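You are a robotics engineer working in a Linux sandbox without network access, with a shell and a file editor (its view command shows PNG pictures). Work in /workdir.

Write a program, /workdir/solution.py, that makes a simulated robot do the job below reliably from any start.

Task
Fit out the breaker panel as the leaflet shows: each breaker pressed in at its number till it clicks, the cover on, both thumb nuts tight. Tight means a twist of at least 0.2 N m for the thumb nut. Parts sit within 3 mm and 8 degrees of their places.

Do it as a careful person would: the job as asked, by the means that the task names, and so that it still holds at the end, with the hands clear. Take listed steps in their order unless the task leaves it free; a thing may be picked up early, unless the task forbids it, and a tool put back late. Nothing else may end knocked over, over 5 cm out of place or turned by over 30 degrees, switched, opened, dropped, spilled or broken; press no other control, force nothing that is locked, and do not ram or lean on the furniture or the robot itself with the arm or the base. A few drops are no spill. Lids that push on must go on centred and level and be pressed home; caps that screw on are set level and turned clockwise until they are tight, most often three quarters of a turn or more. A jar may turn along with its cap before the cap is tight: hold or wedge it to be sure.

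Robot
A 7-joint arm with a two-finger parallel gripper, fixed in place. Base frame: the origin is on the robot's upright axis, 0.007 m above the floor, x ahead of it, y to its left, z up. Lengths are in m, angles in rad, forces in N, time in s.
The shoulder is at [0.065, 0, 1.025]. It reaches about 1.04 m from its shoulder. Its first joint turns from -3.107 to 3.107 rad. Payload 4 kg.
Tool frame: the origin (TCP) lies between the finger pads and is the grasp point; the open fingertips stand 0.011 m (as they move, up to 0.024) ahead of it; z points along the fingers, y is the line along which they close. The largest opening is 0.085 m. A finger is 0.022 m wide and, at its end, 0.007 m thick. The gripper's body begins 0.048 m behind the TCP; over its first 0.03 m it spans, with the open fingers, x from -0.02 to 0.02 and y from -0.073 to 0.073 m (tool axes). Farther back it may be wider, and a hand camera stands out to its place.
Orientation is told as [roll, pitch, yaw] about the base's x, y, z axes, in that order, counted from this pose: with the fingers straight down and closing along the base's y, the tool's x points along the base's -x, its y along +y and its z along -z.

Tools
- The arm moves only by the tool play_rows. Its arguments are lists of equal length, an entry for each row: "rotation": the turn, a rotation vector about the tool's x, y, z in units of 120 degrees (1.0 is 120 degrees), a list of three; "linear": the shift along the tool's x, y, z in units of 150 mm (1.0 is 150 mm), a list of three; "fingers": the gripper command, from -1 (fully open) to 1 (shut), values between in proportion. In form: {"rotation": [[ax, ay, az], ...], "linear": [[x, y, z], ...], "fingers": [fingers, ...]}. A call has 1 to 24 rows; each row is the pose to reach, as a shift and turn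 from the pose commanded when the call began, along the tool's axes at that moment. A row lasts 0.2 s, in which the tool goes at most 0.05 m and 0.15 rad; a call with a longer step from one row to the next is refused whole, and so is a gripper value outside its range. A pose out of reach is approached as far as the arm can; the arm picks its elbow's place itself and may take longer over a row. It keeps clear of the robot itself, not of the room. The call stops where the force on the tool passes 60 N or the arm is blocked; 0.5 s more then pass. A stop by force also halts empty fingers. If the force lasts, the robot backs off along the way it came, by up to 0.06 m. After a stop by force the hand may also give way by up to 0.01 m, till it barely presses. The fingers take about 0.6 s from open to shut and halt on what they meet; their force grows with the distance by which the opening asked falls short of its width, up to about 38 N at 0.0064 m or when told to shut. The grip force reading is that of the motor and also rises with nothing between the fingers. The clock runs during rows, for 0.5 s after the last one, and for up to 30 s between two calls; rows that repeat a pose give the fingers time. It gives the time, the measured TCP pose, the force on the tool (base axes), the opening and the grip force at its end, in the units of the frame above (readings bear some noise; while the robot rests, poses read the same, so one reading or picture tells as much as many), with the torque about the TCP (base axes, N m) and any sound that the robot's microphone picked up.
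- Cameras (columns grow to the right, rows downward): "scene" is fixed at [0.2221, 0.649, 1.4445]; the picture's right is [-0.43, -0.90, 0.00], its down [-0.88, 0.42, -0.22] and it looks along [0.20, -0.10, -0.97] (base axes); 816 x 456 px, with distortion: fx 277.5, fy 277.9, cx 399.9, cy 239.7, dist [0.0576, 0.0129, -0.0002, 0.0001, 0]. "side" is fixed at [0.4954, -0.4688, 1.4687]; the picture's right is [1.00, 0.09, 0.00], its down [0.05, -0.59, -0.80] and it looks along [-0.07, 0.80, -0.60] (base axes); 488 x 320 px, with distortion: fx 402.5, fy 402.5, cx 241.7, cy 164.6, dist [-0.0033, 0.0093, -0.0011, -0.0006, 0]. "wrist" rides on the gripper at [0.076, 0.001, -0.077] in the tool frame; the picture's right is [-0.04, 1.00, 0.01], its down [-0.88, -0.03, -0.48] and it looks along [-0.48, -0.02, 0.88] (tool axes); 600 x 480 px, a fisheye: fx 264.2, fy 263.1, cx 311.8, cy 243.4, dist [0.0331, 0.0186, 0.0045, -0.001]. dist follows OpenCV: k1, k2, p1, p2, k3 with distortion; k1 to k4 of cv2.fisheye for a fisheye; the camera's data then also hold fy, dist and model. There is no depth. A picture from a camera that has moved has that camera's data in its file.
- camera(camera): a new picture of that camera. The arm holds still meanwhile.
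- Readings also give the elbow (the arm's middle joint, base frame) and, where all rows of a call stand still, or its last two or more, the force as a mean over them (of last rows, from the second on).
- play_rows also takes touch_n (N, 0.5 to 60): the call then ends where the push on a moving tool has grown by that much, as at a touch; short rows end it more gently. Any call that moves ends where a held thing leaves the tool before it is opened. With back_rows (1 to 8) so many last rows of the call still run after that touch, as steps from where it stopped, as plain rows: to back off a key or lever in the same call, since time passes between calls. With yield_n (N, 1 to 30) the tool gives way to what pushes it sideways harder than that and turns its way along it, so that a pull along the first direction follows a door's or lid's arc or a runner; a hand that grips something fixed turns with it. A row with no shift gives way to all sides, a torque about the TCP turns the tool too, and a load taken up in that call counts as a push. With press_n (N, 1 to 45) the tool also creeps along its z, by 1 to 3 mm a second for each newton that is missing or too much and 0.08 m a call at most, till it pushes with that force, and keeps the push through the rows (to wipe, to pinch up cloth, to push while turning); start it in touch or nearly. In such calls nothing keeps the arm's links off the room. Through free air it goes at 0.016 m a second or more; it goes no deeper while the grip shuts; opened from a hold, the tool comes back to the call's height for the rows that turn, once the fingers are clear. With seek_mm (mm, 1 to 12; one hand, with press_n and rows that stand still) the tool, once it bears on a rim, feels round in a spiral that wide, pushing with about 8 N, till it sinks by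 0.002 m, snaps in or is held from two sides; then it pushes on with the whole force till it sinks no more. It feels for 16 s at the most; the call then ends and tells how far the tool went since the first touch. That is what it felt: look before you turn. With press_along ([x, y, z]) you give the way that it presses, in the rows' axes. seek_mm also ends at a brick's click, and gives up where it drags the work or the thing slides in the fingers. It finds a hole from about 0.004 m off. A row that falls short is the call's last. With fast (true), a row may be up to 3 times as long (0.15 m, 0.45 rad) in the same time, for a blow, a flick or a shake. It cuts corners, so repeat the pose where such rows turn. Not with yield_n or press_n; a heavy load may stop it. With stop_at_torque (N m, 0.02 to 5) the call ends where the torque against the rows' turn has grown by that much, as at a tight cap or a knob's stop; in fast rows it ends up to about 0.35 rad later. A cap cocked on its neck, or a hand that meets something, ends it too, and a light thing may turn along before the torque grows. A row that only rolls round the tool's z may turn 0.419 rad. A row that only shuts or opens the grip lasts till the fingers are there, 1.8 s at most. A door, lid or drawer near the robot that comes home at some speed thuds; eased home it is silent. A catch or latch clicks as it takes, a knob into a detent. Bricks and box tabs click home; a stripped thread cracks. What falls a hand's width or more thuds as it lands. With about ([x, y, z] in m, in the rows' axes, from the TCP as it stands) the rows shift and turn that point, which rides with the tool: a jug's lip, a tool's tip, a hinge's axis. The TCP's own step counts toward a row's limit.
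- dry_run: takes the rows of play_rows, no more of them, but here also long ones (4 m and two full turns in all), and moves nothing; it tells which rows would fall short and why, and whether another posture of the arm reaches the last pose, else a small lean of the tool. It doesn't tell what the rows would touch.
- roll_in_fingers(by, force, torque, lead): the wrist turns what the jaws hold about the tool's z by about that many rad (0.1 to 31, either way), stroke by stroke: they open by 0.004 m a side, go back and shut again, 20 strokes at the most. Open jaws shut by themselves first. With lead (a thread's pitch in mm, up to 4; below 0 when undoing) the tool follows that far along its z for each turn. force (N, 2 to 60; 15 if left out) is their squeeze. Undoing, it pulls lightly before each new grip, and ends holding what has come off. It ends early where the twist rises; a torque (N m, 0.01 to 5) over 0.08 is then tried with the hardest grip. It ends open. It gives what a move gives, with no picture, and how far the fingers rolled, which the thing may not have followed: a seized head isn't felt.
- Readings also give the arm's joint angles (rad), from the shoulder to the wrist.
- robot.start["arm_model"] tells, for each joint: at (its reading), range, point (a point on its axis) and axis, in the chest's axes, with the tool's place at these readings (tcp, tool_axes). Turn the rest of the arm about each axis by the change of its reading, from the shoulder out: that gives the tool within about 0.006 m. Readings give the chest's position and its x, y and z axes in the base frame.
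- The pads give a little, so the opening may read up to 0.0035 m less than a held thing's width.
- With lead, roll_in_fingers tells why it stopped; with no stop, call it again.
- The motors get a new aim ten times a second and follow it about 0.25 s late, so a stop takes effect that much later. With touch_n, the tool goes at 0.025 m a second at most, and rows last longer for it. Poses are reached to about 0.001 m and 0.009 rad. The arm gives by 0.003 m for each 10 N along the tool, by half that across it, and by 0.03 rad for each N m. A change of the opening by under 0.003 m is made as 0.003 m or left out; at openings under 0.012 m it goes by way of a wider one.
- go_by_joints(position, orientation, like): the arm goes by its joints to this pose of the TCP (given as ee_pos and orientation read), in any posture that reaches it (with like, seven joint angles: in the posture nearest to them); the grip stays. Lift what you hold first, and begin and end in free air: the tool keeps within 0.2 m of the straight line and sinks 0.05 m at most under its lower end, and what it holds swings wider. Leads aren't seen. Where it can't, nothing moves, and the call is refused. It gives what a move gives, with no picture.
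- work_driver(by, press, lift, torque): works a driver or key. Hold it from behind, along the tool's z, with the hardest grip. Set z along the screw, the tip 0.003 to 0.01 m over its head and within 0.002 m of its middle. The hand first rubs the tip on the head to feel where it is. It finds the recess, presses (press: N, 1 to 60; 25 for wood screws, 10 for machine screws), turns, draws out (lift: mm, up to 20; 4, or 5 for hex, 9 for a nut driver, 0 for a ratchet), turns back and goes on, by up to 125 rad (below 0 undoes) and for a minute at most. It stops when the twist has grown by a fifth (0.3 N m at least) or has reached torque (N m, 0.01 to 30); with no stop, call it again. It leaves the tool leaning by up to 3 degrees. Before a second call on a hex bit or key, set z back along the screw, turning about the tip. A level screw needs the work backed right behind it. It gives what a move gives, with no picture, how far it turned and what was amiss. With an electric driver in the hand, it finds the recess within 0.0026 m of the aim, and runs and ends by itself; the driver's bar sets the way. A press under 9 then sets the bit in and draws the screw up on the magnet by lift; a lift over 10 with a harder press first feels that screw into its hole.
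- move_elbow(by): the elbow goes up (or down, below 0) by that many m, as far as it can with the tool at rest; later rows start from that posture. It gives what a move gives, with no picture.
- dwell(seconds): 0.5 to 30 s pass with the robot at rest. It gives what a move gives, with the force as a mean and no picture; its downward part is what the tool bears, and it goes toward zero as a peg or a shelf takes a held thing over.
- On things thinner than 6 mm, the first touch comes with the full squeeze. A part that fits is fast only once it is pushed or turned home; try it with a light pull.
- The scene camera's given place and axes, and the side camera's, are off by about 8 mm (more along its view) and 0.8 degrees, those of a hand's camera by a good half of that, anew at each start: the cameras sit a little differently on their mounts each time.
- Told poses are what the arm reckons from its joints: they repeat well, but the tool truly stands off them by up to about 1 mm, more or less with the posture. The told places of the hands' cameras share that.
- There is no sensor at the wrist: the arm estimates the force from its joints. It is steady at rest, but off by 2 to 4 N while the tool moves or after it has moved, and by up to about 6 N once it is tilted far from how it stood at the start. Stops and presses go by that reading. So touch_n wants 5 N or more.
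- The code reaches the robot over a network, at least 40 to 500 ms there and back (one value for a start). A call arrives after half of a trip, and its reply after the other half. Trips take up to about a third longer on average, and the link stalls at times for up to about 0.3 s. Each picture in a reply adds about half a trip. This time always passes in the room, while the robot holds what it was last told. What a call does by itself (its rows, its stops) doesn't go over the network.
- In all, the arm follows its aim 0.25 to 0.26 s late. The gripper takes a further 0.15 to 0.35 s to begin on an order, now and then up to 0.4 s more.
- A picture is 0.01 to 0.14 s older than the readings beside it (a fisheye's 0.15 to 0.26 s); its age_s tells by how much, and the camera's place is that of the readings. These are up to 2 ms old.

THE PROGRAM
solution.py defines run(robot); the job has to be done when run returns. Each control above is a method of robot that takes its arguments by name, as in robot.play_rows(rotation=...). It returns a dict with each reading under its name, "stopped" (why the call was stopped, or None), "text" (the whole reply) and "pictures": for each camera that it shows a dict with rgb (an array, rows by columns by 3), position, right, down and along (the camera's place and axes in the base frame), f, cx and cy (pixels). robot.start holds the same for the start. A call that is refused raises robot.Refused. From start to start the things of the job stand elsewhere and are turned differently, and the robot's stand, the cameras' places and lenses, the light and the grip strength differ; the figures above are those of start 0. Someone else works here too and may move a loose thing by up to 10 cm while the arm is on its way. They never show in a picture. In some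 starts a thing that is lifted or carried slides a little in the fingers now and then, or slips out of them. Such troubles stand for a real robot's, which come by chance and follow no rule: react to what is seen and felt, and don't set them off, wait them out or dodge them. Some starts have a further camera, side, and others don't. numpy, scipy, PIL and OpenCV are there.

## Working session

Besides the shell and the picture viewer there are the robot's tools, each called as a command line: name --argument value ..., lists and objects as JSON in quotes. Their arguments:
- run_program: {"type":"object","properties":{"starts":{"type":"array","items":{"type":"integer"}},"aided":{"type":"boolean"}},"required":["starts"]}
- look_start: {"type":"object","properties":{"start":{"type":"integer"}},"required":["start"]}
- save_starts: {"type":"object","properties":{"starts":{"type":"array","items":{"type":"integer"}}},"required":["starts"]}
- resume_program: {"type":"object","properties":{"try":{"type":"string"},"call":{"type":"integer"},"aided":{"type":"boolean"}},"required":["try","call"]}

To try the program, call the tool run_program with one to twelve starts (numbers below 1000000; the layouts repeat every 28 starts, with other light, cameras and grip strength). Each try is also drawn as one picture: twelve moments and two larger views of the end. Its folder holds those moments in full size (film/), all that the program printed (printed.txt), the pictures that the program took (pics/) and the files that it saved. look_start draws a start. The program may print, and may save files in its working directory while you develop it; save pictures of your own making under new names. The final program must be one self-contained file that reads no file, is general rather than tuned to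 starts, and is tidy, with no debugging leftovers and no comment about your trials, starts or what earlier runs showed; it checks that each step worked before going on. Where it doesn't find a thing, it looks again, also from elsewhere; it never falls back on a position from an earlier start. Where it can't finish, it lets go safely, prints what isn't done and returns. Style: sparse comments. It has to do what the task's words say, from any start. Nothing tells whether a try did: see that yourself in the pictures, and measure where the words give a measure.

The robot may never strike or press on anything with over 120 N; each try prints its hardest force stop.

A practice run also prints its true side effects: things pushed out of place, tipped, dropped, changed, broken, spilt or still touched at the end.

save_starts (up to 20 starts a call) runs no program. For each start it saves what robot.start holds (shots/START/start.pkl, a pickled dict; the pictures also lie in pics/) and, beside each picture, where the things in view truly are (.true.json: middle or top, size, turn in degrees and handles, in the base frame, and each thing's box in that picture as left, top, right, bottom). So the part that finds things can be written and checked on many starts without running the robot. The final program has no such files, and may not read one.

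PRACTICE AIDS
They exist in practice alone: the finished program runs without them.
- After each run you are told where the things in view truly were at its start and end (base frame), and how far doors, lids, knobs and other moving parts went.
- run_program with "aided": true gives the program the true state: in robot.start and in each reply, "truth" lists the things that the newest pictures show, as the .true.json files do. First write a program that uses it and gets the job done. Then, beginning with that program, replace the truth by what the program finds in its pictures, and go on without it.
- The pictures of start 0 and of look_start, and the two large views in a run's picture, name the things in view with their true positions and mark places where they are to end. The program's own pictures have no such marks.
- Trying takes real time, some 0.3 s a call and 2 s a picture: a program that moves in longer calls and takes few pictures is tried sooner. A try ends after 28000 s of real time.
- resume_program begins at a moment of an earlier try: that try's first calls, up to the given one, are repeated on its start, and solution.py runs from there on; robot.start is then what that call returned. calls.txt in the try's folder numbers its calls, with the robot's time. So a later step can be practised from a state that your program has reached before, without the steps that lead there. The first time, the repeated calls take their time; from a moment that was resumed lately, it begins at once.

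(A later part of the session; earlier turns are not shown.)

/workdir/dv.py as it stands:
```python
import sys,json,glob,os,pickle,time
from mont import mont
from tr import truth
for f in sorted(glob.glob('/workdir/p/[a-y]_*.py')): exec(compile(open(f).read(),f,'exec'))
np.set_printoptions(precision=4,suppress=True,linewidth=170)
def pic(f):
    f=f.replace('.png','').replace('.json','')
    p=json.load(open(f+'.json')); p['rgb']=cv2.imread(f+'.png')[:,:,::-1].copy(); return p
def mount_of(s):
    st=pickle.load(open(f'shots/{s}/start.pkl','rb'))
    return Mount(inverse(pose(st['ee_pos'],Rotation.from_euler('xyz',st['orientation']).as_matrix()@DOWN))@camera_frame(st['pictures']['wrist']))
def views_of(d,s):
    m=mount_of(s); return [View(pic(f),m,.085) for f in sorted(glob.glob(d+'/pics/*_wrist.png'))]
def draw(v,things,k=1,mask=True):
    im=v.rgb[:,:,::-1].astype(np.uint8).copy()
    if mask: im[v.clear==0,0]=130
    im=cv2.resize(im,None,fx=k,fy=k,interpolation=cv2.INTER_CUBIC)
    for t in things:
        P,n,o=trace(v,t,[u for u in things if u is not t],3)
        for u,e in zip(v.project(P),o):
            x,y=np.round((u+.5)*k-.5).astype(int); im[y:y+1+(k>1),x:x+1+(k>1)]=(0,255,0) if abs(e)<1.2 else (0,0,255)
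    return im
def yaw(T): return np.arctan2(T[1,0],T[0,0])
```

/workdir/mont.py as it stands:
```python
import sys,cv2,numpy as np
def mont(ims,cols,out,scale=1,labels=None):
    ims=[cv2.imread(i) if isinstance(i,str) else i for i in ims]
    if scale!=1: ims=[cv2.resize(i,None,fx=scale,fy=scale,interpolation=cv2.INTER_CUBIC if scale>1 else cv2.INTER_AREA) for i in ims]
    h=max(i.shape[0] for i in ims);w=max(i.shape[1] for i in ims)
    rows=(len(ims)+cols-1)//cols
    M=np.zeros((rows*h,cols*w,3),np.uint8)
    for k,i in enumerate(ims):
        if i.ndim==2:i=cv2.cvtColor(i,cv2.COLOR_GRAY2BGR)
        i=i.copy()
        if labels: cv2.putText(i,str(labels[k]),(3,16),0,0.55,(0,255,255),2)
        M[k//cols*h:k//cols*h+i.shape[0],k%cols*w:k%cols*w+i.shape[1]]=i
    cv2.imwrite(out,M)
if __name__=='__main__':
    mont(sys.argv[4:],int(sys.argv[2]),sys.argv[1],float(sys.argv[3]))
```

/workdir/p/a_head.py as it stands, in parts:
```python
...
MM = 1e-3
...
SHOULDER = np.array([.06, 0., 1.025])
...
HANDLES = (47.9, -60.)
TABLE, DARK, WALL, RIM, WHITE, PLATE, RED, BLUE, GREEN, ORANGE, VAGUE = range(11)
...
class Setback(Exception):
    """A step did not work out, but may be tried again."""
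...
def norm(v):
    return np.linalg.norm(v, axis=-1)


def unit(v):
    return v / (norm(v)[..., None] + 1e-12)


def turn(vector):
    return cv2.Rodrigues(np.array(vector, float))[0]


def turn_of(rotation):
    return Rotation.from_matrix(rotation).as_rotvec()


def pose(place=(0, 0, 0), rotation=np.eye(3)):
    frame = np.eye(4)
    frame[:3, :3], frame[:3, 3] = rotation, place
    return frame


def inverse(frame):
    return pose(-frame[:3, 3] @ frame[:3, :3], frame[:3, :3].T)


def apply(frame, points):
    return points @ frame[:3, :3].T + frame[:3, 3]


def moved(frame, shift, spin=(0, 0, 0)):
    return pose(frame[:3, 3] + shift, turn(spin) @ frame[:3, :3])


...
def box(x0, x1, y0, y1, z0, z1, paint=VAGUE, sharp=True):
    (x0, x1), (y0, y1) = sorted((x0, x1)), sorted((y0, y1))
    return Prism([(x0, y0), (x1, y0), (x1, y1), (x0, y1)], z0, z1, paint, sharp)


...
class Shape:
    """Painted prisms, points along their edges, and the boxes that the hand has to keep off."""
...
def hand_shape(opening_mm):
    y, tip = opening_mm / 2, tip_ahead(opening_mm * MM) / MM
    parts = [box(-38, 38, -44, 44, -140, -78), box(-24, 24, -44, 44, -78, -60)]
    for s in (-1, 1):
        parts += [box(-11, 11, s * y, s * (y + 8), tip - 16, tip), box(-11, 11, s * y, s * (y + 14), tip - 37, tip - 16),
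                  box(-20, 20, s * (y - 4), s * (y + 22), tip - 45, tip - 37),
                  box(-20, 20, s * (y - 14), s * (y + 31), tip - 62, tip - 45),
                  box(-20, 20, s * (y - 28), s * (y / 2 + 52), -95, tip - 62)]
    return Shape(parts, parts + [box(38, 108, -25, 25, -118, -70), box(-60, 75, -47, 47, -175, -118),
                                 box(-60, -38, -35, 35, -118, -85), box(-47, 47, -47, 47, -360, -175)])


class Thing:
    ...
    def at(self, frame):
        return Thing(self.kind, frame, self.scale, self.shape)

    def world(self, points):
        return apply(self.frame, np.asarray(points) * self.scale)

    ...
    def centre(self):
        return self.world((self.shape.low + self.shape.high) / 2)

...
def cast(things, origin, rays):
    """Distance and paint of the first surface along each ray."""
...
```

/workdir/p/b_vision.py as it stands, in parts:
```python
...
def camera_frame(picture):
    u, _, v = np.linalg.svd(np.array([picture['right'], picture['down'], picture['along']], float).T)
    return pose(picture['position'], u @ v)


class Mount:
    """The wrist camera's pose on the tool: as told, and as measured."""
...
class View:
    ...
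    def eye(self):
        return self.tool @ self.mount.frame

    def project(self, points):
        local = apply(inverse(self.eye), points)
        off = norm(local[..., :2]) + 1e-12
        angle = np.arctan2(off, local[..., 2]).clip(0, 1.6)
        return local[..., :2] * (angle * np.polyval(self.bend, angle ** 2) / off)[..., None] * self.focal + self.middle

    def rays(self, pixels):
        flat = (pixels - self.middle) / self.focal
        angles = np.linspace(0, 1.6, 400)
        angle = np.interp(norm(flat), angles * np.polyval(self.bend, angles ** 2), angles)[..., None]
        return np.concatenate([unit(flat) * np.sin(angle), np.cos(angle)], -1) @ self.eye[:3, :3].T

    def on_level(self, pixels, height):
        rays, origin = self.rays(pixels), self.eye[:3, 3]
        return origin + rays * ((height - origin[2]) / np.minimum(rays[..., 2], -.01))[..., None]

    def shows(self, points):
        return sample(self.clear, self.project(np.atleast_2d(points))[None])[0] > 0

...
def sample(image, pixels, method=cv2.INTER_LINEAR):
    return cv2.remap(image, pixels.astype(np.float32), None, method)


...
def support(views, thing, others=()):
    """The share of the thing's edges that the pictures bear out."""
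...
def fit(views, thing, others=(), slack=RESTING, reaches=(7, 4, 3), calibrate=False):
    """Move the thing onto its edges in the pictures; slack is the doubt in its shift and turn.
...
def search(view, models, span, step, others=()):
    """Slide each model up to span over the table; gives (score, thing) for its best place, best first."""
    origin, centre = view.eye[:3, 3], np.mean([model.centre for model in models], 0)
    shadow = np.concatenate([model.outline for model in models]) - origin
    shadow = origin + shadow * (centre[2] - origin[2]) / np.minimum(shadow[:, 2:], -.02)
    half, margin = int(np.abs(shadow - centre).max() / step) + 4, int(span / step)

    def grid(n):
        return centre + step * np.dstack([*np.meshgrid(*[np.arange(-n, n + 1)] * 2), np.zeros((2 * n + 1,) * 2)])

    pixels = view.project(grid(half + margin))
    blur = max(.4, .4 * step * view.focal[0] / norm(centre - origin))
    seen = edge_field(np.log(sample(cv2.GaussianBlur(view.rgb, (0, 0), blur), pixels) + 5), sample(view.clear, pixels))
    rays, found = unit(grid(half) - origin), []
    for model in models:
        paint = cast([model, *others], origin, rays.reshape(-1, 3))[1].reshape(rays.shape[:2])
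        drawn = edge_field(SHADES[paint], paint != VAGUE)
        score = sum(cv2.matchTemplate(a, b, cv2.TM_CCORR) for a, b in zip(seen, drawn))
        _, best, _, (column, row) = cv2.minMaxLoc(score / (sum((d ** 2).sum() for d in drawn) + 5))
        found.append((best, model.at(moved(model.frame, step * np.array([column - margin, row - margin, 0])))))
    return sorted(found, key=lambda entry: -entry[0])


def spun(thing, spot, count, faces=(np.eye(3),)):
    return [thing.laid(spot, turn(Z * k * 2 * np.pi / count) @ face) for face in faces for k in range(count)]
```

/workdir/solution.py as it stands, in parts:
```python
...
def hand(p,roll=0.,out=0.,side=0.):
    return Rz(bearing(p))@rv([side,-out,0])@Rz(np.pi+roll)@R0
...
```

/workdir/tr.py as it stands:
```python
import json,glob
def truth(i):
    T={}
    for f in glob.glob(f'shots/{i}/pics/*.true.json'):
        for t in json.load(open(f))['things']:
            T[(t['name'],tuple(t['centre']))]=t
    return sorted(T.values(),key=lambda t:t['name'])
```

View /workdir/v/a.png

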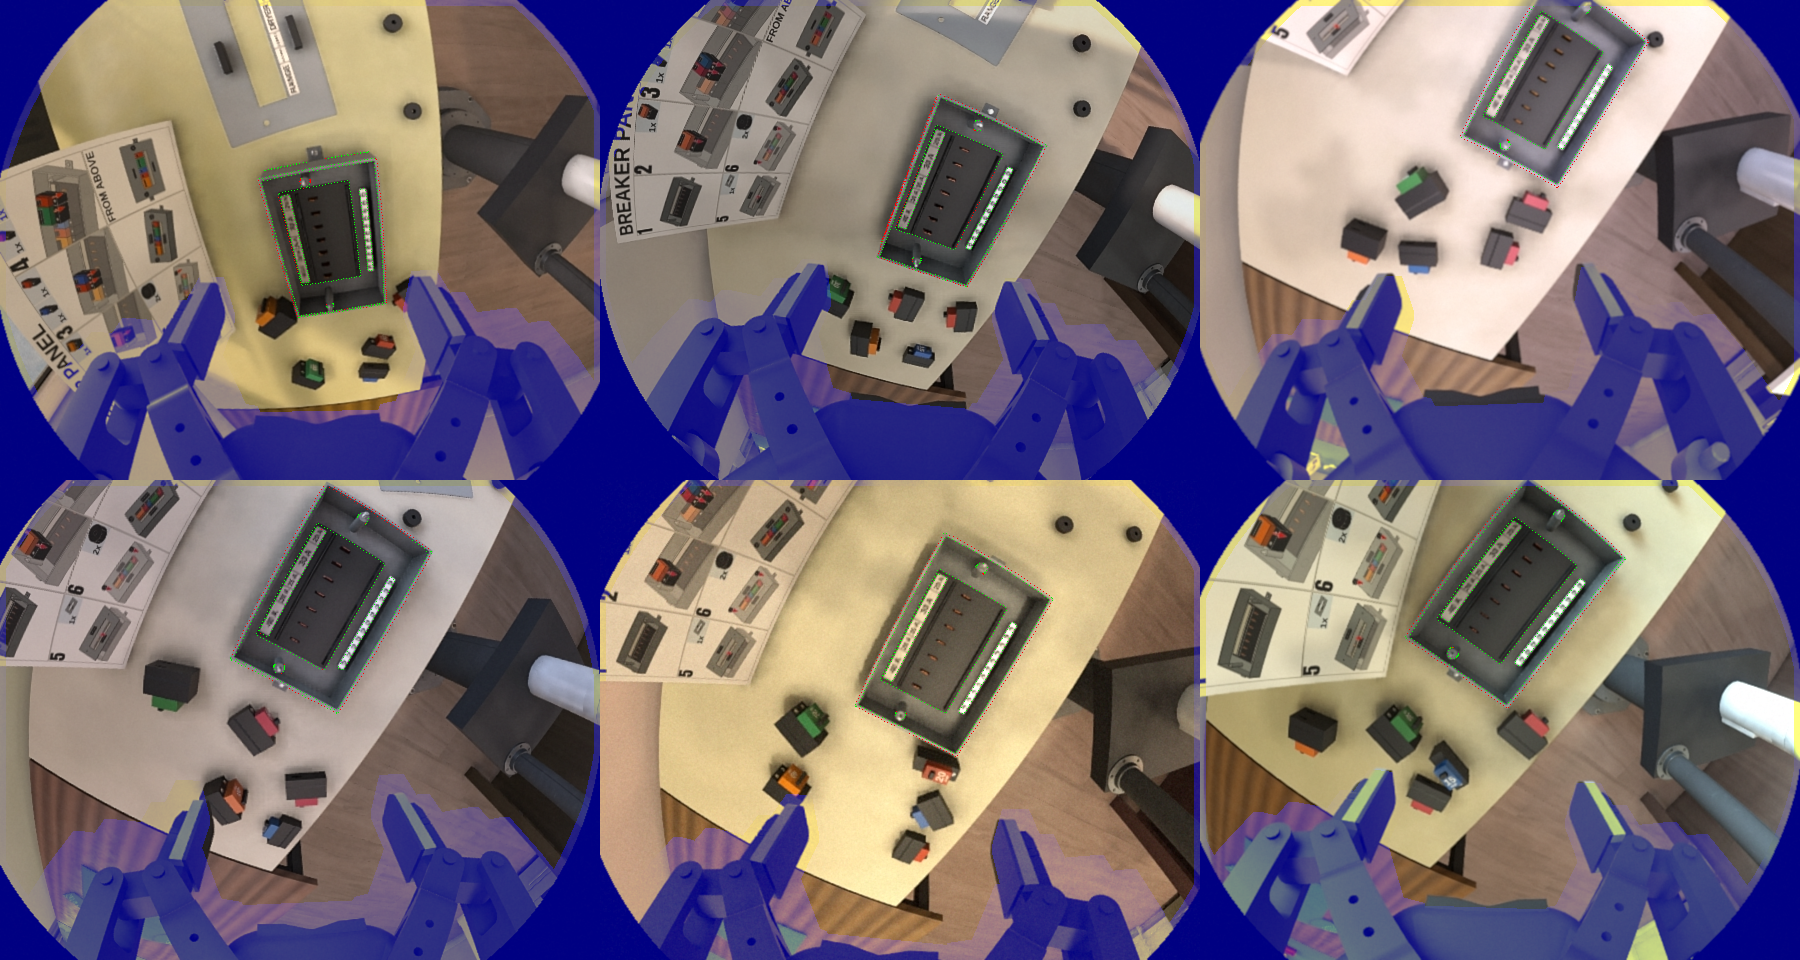

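```bash
cd /workdir && python - <<'E'
import re
s=open('p/a_head.py').read()
s=s.replace("box(-24, 24, -44, 44, -78, -60)","box(-32, 32, -44, 44, -78, -60)")
open('p/a_head.py','w').write(s)
E
cat > p/c_find.py <<'E'
# ---------------------------------------------------------------- finding things

UPRIGHT = np.eye(3)
SIDES = (turn(Y * np.pi / 2), turn(-Y * np.pi / 2))
ENDS = (turn(X * np.pi / 2), turn(-X * np.pi / 2))


def best_views(views, point, radius, count):
    """The pictures that show the surroundings of a point best."""
    ring = point + radius * np.array([X, Y, -X, -Y, 0 * Z])
    rated = [(view.shows(ring).mean() ** 2 * view.steepness(point) / norm(view.eye[:3, 3] - point), view)
             for view in views if view.shows(point)[0] and view.steepness(point) > .45]
    return [view for _, view in sorted(rated, key=lambda entry: -entry[0])[:count]]


def best_fit(views, guesses, others=(), **options):
    fitted = [fit(views, guess, others, **options) for guess in guesses]
    return max(((support(views, thing, others), thing) for thing in fitted), key=lambda entry: entry[0])


def find_panel(view):
    guesses = []
    for height in np.arange(.69, .8, .025):
        models = spun(Thing('bed', pose()), view.on_level(view.middle - [0, 90], height), 60)
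        guesses += search(view, models, .25, .005)[:2]
    guesses = [Thing('panel', moved(guess.frame, 0, spin)) for _, guess in guesses for spin in (0 * Z, np.pi * Z)]
    score, panel = best_fit([view], guesses, slack=(.02, .02, .02, 0, 0, .2), reaches=(8, 5, 3, 3))
    return panel if score > .48 and view.shows(panel.world(panel.shape.points)).mean() > .6 else None


def chroma(rgb):
    logs = np.log(rgb + 8)
    return logs[..., 0] - logs[..., 1], logs[..., 2] - logs[..., 1]


def colour_spots(view, table):
    """Cap-sized patches of colour, each with the ratings that it may stand for."""
    rgb = cv2.GaussianBlur(view.rgb, (0, 0), 1.)
    red, blue = chroma(rgb)
    light = rgb.sum(2) * view.clear
    red -= np.median(red[light >= np.percentile(light, 85)])
    masks = {(20, 40): red > .26, (30,): (red < -.27) & (blue < -.1), (15,): (blue > .18) & (blue - red > .42)}
    for ratings, mask in masks.items():
        mask = cv2.morphologyEx(mask * view.clear, cv2.MORPH_CLOSE, np.ones((5, 5)))
        _, _, stats, middles = cv2.connectedComponentsWithStats(mask)
        for area, middle in zip(stats[1:, cv2.CC_STAT_AREA], middles[1:]):
            spot = view.on_level(middle, table + .035)
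            if 1.5e-4 < area * (norm(spot - view.eye[:3, 3]) / view.focal[0]) ** 2 < 4.5e-3:
                yield ratings, spot


def in_work_area(spot, panel):
    x, y, _ = apply(inverse(panel.frame), spot)
    return abs(x) < .66 and -.28 < y < .42 and norm(spot[:2] - SHOULDER[:2]) < 1.02


def distinct(found, least):
    """Of (score, thing) pairs, the good ones that don't take a better one's place."""
    kept = []
    for score, thing in sorted(found, key=lambda entry: -entry[0]):
        if score > least and all(norm((thing.centre - other.centre)[:2]) > .8 * thing.radius for _, other in kept):
            kept.append((score, thing))
    return kept


def find_breakers(views, panel, others, faces=(UPRIGHT, *SIDES), level=0.):
    floor = panel.frame[2, 3] + level
    spots = [(view.steepness(spot), view, ratings, spot) for view in views
             for ratings, spot in colour_spots(view, floor) if in_work_area(spot, panel)]
    found = []
    for steepness, view, ratings, spot in sorted(spots, key=lambda entry: -entry[0]):
        origin, sure = view.eye[:3, 3], [thing for _, thing in distinct(found, .62)]
        if steepness < .6 or cast([*others, *sure], origin, unit(spot - origin)[None])[1][0] > PLATE or \
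                any(norm((thing.centre - spot)[:2]) < .04 for thing in sure):
            continue
        guesses = []
        for amps, face in itertools.product(ratings, faces):
            models = spun(Thing(amps, pose(), panel.scale), np.r_[spot[:2], floor], 30, [face])
            guesses += search(view, models, .05, .0025)[:2]
        guesses = [guess for score, guess in sorted(guesses, key=lambda entry: -entry[0])[:6] if score > .45]
        if guesses:
            found.append(best_fit(best_views(views, spot, .05, 3), guesses, [*others, *sure]))
    return distinct(found, .45)


def find_cover(views, panel, others):
    found, model = [], Thing('cover', pose(), panel.scale)
    for view in views:
        models = spun(model, view.on_level(view.middle - [0, 90], panel.frame[2, 3]), 72)
        for _, guess in search(view, models, .22, .004, others)[:2]:
            chosen = best_views(views, guess.centre, .12, 3)
            if chosen and in_work_area(guess.centre, panel):
                turned = guess.at(moved(guess.frame, guess.frame[:3, 1] * sum(HANDLES) * MM, np.pi * Z))
                found.append(best_fit(chosen, [guess, turned], others, reaches=(9, 6, 4, 3)))
    return distinct(found, .4)[:1]


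def find_nuts(views, panel, others, faces=(UPRIGHT,), level=0.):
    found, floor = [], panel.frame[2, 3] + level
    for view in views:
        origin = view.eye[:3, 3]
        size = .009 * view.focal[0] / (origin[2] - floor)
        grey = np.log(view.rgb.mean(2) + 8)
        dip = cv2.GaussianBlur(grey, (0, 0), 2 * size) - cv2.GaussianBlur(grey, (0, 0), .6 * size)
        peaks = (dip == cv2.dilate(dip, np.ones((15, 15)))) & (dip > .25) & (view.clear > 0)
        for spot in view.on_level(np.argwhere(peaks)[:, ::-1], floor + .008):
            chosen = best_views(views, spot, .02, 3)
            if chosen and in_work_area(spot, panel):
                guesses = [model for face in faces for model in spun(
                    Thing('nut', pose(), panel.scale), np.r_[spot[:2], floor], 1 if face is UPRIGHT else 7, [face])]
                found.append(best_fit(chosen, guesses, others))
    return distinct(found, .55)


def find_leaflet(views, panel):
    """Sweep a leaning plane behind the panel until the print on it agrees between the pictures."""
    views = best_views(views, panel.world([0, .18, .05]), .1, 4)
    greys = [np.log(cv2.GaussianBlur(view.rgb.mean(2), (0, 0), 2) + 8) for view in views]
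    across, up = np.meshgrid(np.arange(-.42, .42, .006), np.arange(.01, .2, .006))

    def frame(back, spin):
        return panel.frame @ pose(Y * back, turn(Z * spin))

    def agreement(back, spin, lean, blur):
        points = apply(frame(back, spin), np.dstack([across, up * np.sin(lean), up * np.cos(lean)]))
        prints = []
        for view, grey in zip(views, greys):
            pixels = view.project(points)
            patch = sample(grey, pixels)
            detail = cv2.GaussianBlur(patch, (0, 0), blur) - cv2.GaussianBlur(patch, (0, 0), 2.5 * blur)
            prints.append(np.tanh(detail / .1) * cv2.erode(sample(view.clear, pixels), np.ones((5, 5))))
        return sum((a * b).mean(0) for a, b in itertools.combinations(prints, 2))

    best = max(itertools.product(np.arange(.12, .42, .015), np.arange(-.6, .61, .08), [LEAN]),
               key=lambda plane: agreement(*plane, 1.5).sum())
    for size in (1, 1, .5, .5, .25):
        steps = np.array(list(itertools.product((-size, 0, size), repeat=3))) * [.008, .04, .06]
        best = max(best + steps, key=lambda plane: agreement(*plane, .6).sum())
    return best, across[0], agreement(*best, .6)


LEAN = .6
E
python - <<'E'
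s=open('/workdir/p/b_vision.py').read()
s=s.replace("""    pixels = view.project(grid(half + margin))
""","""    ground = grid(half + margin)
    pixels = view.project(ground)
    in_front = cast(others, origin, unit(ground - origin).reshape(-1, 3))[0].reshape(ground.shape[:2])
    valid = sample(view.clear, pixels) * (in_front > norm(ground - origin))
""").replace("""pixels) + 5), sample(view.clear, pixels))""","pixels) + 5), valid)").replace("cast([model, *others], origin, rays.reshape","cast([model], origin, rays.reshape")
s=s.replace("""    def shows(self, points):
        return sample(self.clear, self.project(np.atleast_2d(points))[None])[0] > 0""","""    def shows(self, points):
        return sample(self.clear, self.project(np.atleast_2d(points))[None], cv2.INTER_NEAREST)[0] > 0""")
open('/workdir/p/b_vision.py','w').write(s)
E
cat > t2.py <<'E'
from dv import *
ims=[]
for s in range(12):
    V=views_of(f'runs/008_start{s}',s)[1:]; t0=time.time()
    for v in (V[3],V[2],V[4]):
        P=find_panel(v)
        if P: break
    P=fit(V,P,slack=(.02,.02,.02,0,0,.2),reaches=(10,7,4,3),calibrate=True); t1=time.time()
    b,u,a=find_leaflet(V,P); print(s,round(support(V,P),2),b,round(a.sum(),1),round(t1-t0,1),round(time.time()-t1,1))
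    across,up=np.meshgrid(np.arange(-.42,.42,.002),np.arange(.36,-.03,-.002))
    pts=apply(P.frame@pose(Y*b[0],turn(Z*b[1])),np.dstack([across,up*np.sin(b[2]),up*np.cos(b[2])]))
    W=best_views(V,P.world([0,.18,.05]),.1,4)
    w=[sample(v.clear,v.project(pts))[...,None]*1. for v in W]
    im=(sum(sample(v.rgb,v.project(pts))*k for v,k in zip(W,w))/(sum(w)+1e-6))[:,:,::-1].astype(np.uint8).copy()
    cv2.polylines(im,[np.c_[(u+.42)/.002,180-a*100].astype(np.int32)],0,(0,0,255)); ims.append(im)
mont(ims,4,'v/a.png')
E
python t2.py
```

```text
0 0.71 [0.17  0.33  0.795] 22.0 2.2 0.6
1 0.65 [0.109 0.63  0.735] 18.7 2.1 0.4
2 0.68 [0.139 0.25  0.78 ] 21.1 4.0 0.5
3 0.67 [0.123 0.51  0.795] 20.8 2.1 0.6
4 0.72 [ 0.243 -0.09   0.615] 29.9 4.3 0.6
5 0.62 [0.156 0.33  0.675] 29.2 2.2 0.6
6 0.58 [0.125 0.73  0.795] 23.6 2.2 0.6
7 0.66 [0.223 0.08  0.615] 35.0 2.3 0.5
8 0.56 [0.204 0.37  0.765] 23.1 2.3 0.4
9 0.74 [0.267 0.73  0.795] 29.4 2.4 0.6
10 0.69 [0.167 0.07  0.69 ] 22.3 2.3 0.6
11 0.61 [0.094 0.5   0.735] 27.1 2.3 0.6
```

View /workdir/v/a.png

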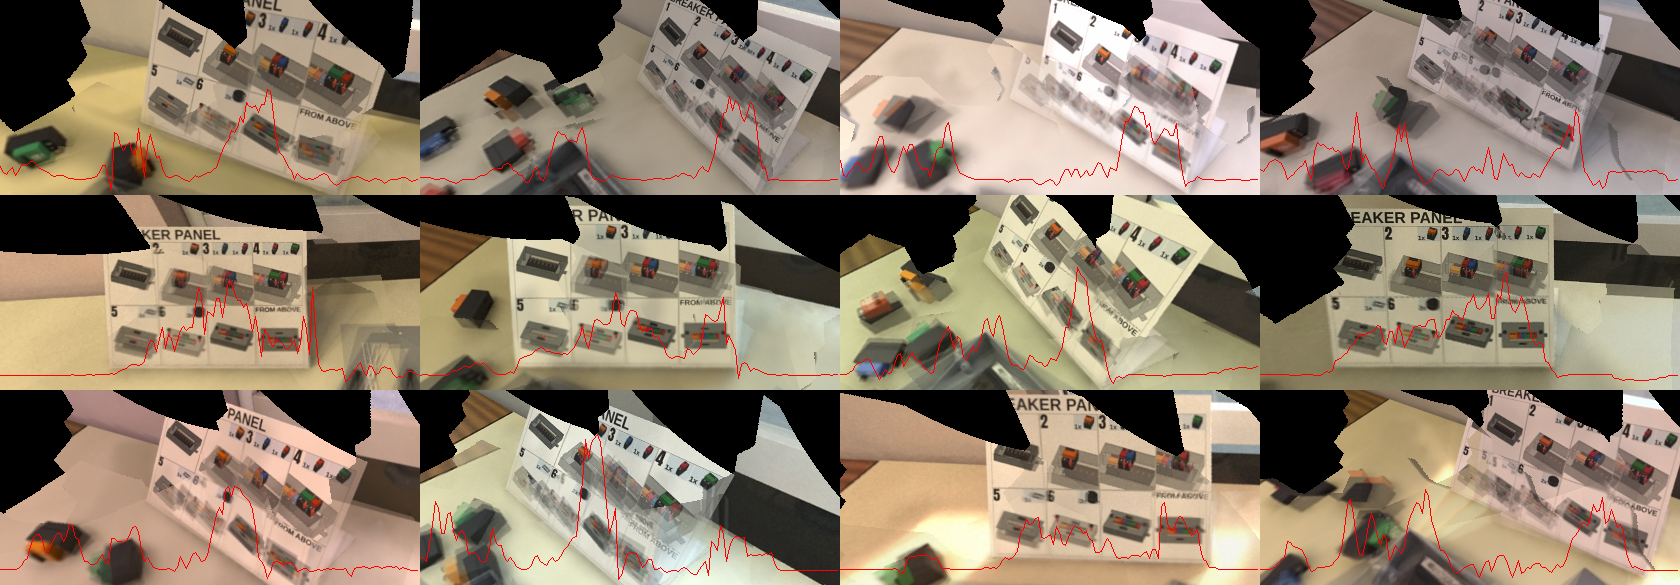

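```bash
cd /workdir && python - <<'E'
s=open('p/c_find.py').read()
s=s[:s.index('def find_leaflet')]+'''def find_leaflet(first, second, panel):
    """Triangulate the print in two pictures and wrap a stepped wedge around it."""
    greys = [view.rgb.mean(2).astype(np.uint8) for view in (first, second)]
    here = cv2.goodFeaturesToTrack(greys[0], 600, .01, 5, mask=first.clear)[:, 0]
    there = second.project(first.on_level(here, panel.frame[2, 3] + .07)).astype(np.float32)
    there, tracked, _ = cv2.calcOpticalFlowPyrLK(*greys, here, there, winSize=(15, 15), maxLevel=2,
                                                 flags=cv2.OPTFLOW_USE_INITIAL_FLOW)
    a, b, base = first.rays(here), second.rays(there), (second.eye - first.eye)[:3, 3]
    normal = np.cross(a, b)
    points = first.eye[:3, 3] + a * ((np.cross(base, b) * normal).sum(1) / (norm(normal) ** 2 + 1e-12))[:, None]
    points = apply(inverse(panel.frame), points[(tracked[:, 0] > 0) & (np.abs(unit(normal) @ base) < .002)])
    points = points[(points[:, 1] > .1) & (points[:, 2] > .01) & (norm(points) < .7)]
    lean = np.tan(.6)
    spins = np.arange(-.8, .8, .01)
    backs = np.c_[-np.sin(spins), np.cos(spins), np.full(len(spins), -lean)] @ points.T
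    votes = np.abs(backs[:, None] - np.arange(.1, .5, .003)[:, None]) < .008
    k, j = np.unravel_index(votes.sum(2).argmax(), votes.shape[:2])
    if votes[k, j].sum() < 25:
        return None
    frame = pose(rotation=turn(Z * spins[k])) @ pose(Y * np.median(backs[k, votes[k, j]]))
    across = apply(inverse(frame), points[votes[k, j]])[:, 0] / MM
    across = across[np.abs(across - np.median(across)) < 290]
    spare = max(15, 420 - np.ptp(across))
    steps = [box(across.min() - spare, across.max() + spare, z * lean, 215, 0, z + 25) for z in range(0, 280, 25)]
    return Thing('leaflet', panel.frame @ frame, shape=Shape(steps))


'''
open('p/c_find.py','w').write(s)
E
cat > p/d_arm.py <<'E'
# ---------------------------------------------------------------- the arm

def from_polar(bearing, radius, height, roll, outward=0., sideways=0.):
    """A tool pose about the shoulder; with no roll, the camera is on the far side of the hand."""
    heading = turn(Z * bearing)
    return pose(np.r_[SHOULDER[:2] + radius * heading[:2, 0], height],
                heading @ turn([sideways, -outward, 0]) @ turn(Z * (np.pi + roll)) @ DOWN)


def to_polar(frame):
    x, y, _ = frame[:3, 3] - SHOULDER
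    axes = turn(-Z * np.arctan2(y, x)) @ frame[:3, :3]
    lean = unit(np.array([axes[1, 2], -axes[0, 2], 0])) * np.arccos(np.clip(-axes[2, 2], -1, 1))
    level = turn(-lean) @ axes[:, 0]
    return np.array([np.arctan2(y, x), np.hypot(x, y), frame[2, 3], np.arctan2(level[1], level[0]), -lean[1], lean[0]])


def wrist_of(frame):
    return frame[:3, 3] - HAND * frame[:3, 2] - SHOULDER


def strain(frame):
    """Near 0 for an easy pose, 1 and more for one that the arm should not be sent to."""
    wrist = wrist_of(frame)
    stretch = norm(wrist)
    if not .27 < stretch < .731:
        return 9.
    elbow = np.arccos((stretch ** 2 - UPPER_ARM ** 2 - FOREARM ** 2) / (2 * UPPER_ARM * FOREARM))
    pitch = np.arccos(wrist[2] / stretch) + elbow - np.arcsin(FOREARM * np.sin(elbow) / stretch)
    forearm = np.r_[unit(wrist[:2]) * np.sin(pitch), np.cos(pitch)] @ frame[:3, :3]
    bend, roll = np.arccos(np.clip(forearm[2], -1, 1)), np.arctan2(forearm[1], forearm[0])
    return max(0, (stretch - .69) / .041, (.36 - stretch) / .09, (bend - 1.75) / .24, (.7 - bend) / .4,
               (abs(roll) - 1.9) / .85)


def between(start, goal, step=.045):
    shift, spin = goal[:3, 3] - start[:3, 3], turn_of(goal[:3, :3] @ start[:3, :3].T)
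    count = int(max(norm(shift) / step, norm(spin) / .14)) + 1
    return [moved(start, shift * k / count, spin * k / count) for k in range(1, count + 1)]


def sweep(keys):
    """Poses along a path that runs straight from key to key in polar terms."""
    path = []
    for a, b in zip(keys, keys[1:]):
        d = b - a
        count = int(max(norm(d[:3] * [max(a[1], b[1]), 1, 1]) / .035, (abs(d[0] + d[3]) + norm(d[4:])) / .125) + .99)
        path += [from_polar(*(a + d * k / count)) for k in range(1, count + 1)]
    return path or [from_polar(*keys[-1])]


class Arm:
    def __init__(self, robot):
        self.robot = robot
        self.note(robot.start)
        self.aim, self.jaws = self.frame, WIDEST
        picture = robot.start.get('pictures', {}).get('wrist') or robot.camera(camera='wrist')['pictures']['wrist']
        self.mount = Mount(inverse(self.frame) @ camera_frame(picture))

    def note(self, reply):
        self.frame = pose(reply['ee_pos'], Rotation.from_euler('xyz', reply['orientation']).as_matrix() @ DOWN)
        self.force, self.opening = np.array(reply['contact_force']), reply['opening']
        self.heard = str(reply.get('heard') or '')
        self.stopped = reply.get('stopped') or ('out of reach' if 'out of reach' in reply.get('text', '') else '')

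    def play(self, frames, **options):
        """Go through the poses; tells whether the tool got to the last one."""
        frames = [row for a, b in zip([self.aim] + frames, frames) for row in between(a, b)]
        for first in range(0, len(frames), 24):
            rows = [inverse(self.aim) @ frame for frame in frames[first:first + 24]]
            self.note(self.robot.play_rows(
                rotation=[(turn_of(row[:3, :3]) / np.radians(120)).tolist() for row in rows],
                linear=[(row[:3, 3] / .15).tolist() for row in rows],
                fingers=[float(np.clip(1 - 2 * self.jaws / WIDEST, -1, 1))] * len(rows), **options))
            self.aim = self.frame if self.stopped else self.aim @ rows[-1]
            if self.stopped:
                return False
        return True

    def glide(self, goal, step=.03, **options):
        return self.play(between(self.aim, goal, step), **options)

    def follow(self, path):
        """A move through free air."""
        self.aim = self.frame
        if not self.play(path + path[-1:]):
            raise Setback(f'the arm stopped on its way: {self.stopped}')

    def swing(self, goal):
        self.follow(sweep([to_polar(self.frame), to_polar(goal)]))

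    def set_jaws(self, opening):
        self.jaws = opening
        self.play([self.aim] * 2)

    def look(self):
        return View(self.robot.camera(camera='wrist')['pictures']['wrist'], self.mount, self.opening)

    def vantage(self, target, distance, roll, outward=0., sideways=0.):
        """The tool pose that puts the target in the free part of the picture."""
        axes = from_polar(*to_polar(pose(target))[:3], roll, outward, sideways)[:3, :3]
        return pose(target - axes @ (self.mount.frame[:3, 3] + distance * np.array([-.15, 0, 1])), axes)


E
cat > p/z_test.py <<'E'
def run(robot):
    arm=Arm(robot); bearing,_,height=to_polar(arm.frame)[:3]; side=-np.pi/2
    for offset in np.array([0,1,2,-1,-2])*np.copysign(.55,.3-bearing):
        arm.swing(from_polar(bearing+offset,.48,1.07,side)); first=arm.look(); panel=find_panel(first)
        if panel: break
    bearing,radius,table=to_polar(panel.frame)[:3]; V=[]
    for roll,out,sd in ((side,-.35,0),(side,.1,.45),(side,0,0),(side,.1,-.45),(0,.1,-.45),(0,.1,.45),(-side,-.35,0),(-side,.15,0)):
        g=arm.vantage(panel.centre,.24,roll,out,sd); arm.swing(g); V.append(arm.look()); print(round(strain(g),1),end=' ')
    panel=fit(V+[first],panel,slack=(.02,.02,.03,0,0,.1),reaches=(20,14,9,6,4,3,3),calibrate=True); table=panel.frame[2,3]
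    W=[]
    for o in (-.04,.04):
        arm.swing(from_polar(bearing+o,radius+.12,table+.33,0,.3)); W.append(arm.look())
    L=find_leaflet(*W,panel)
    for o in (-.62,-.3,.05,.4,.72,1.):
        arm.swing(from_polar(bearing+o,.58,table+.31,side,.12)); arm.look()
    print(offset,panel.frame[:3,3].round(4),round(panel.scale,4),round(support(V,panel),2),L and L.centre.round(3))
E
cat p/*.py > solution.py
```

```text
(no output)
```

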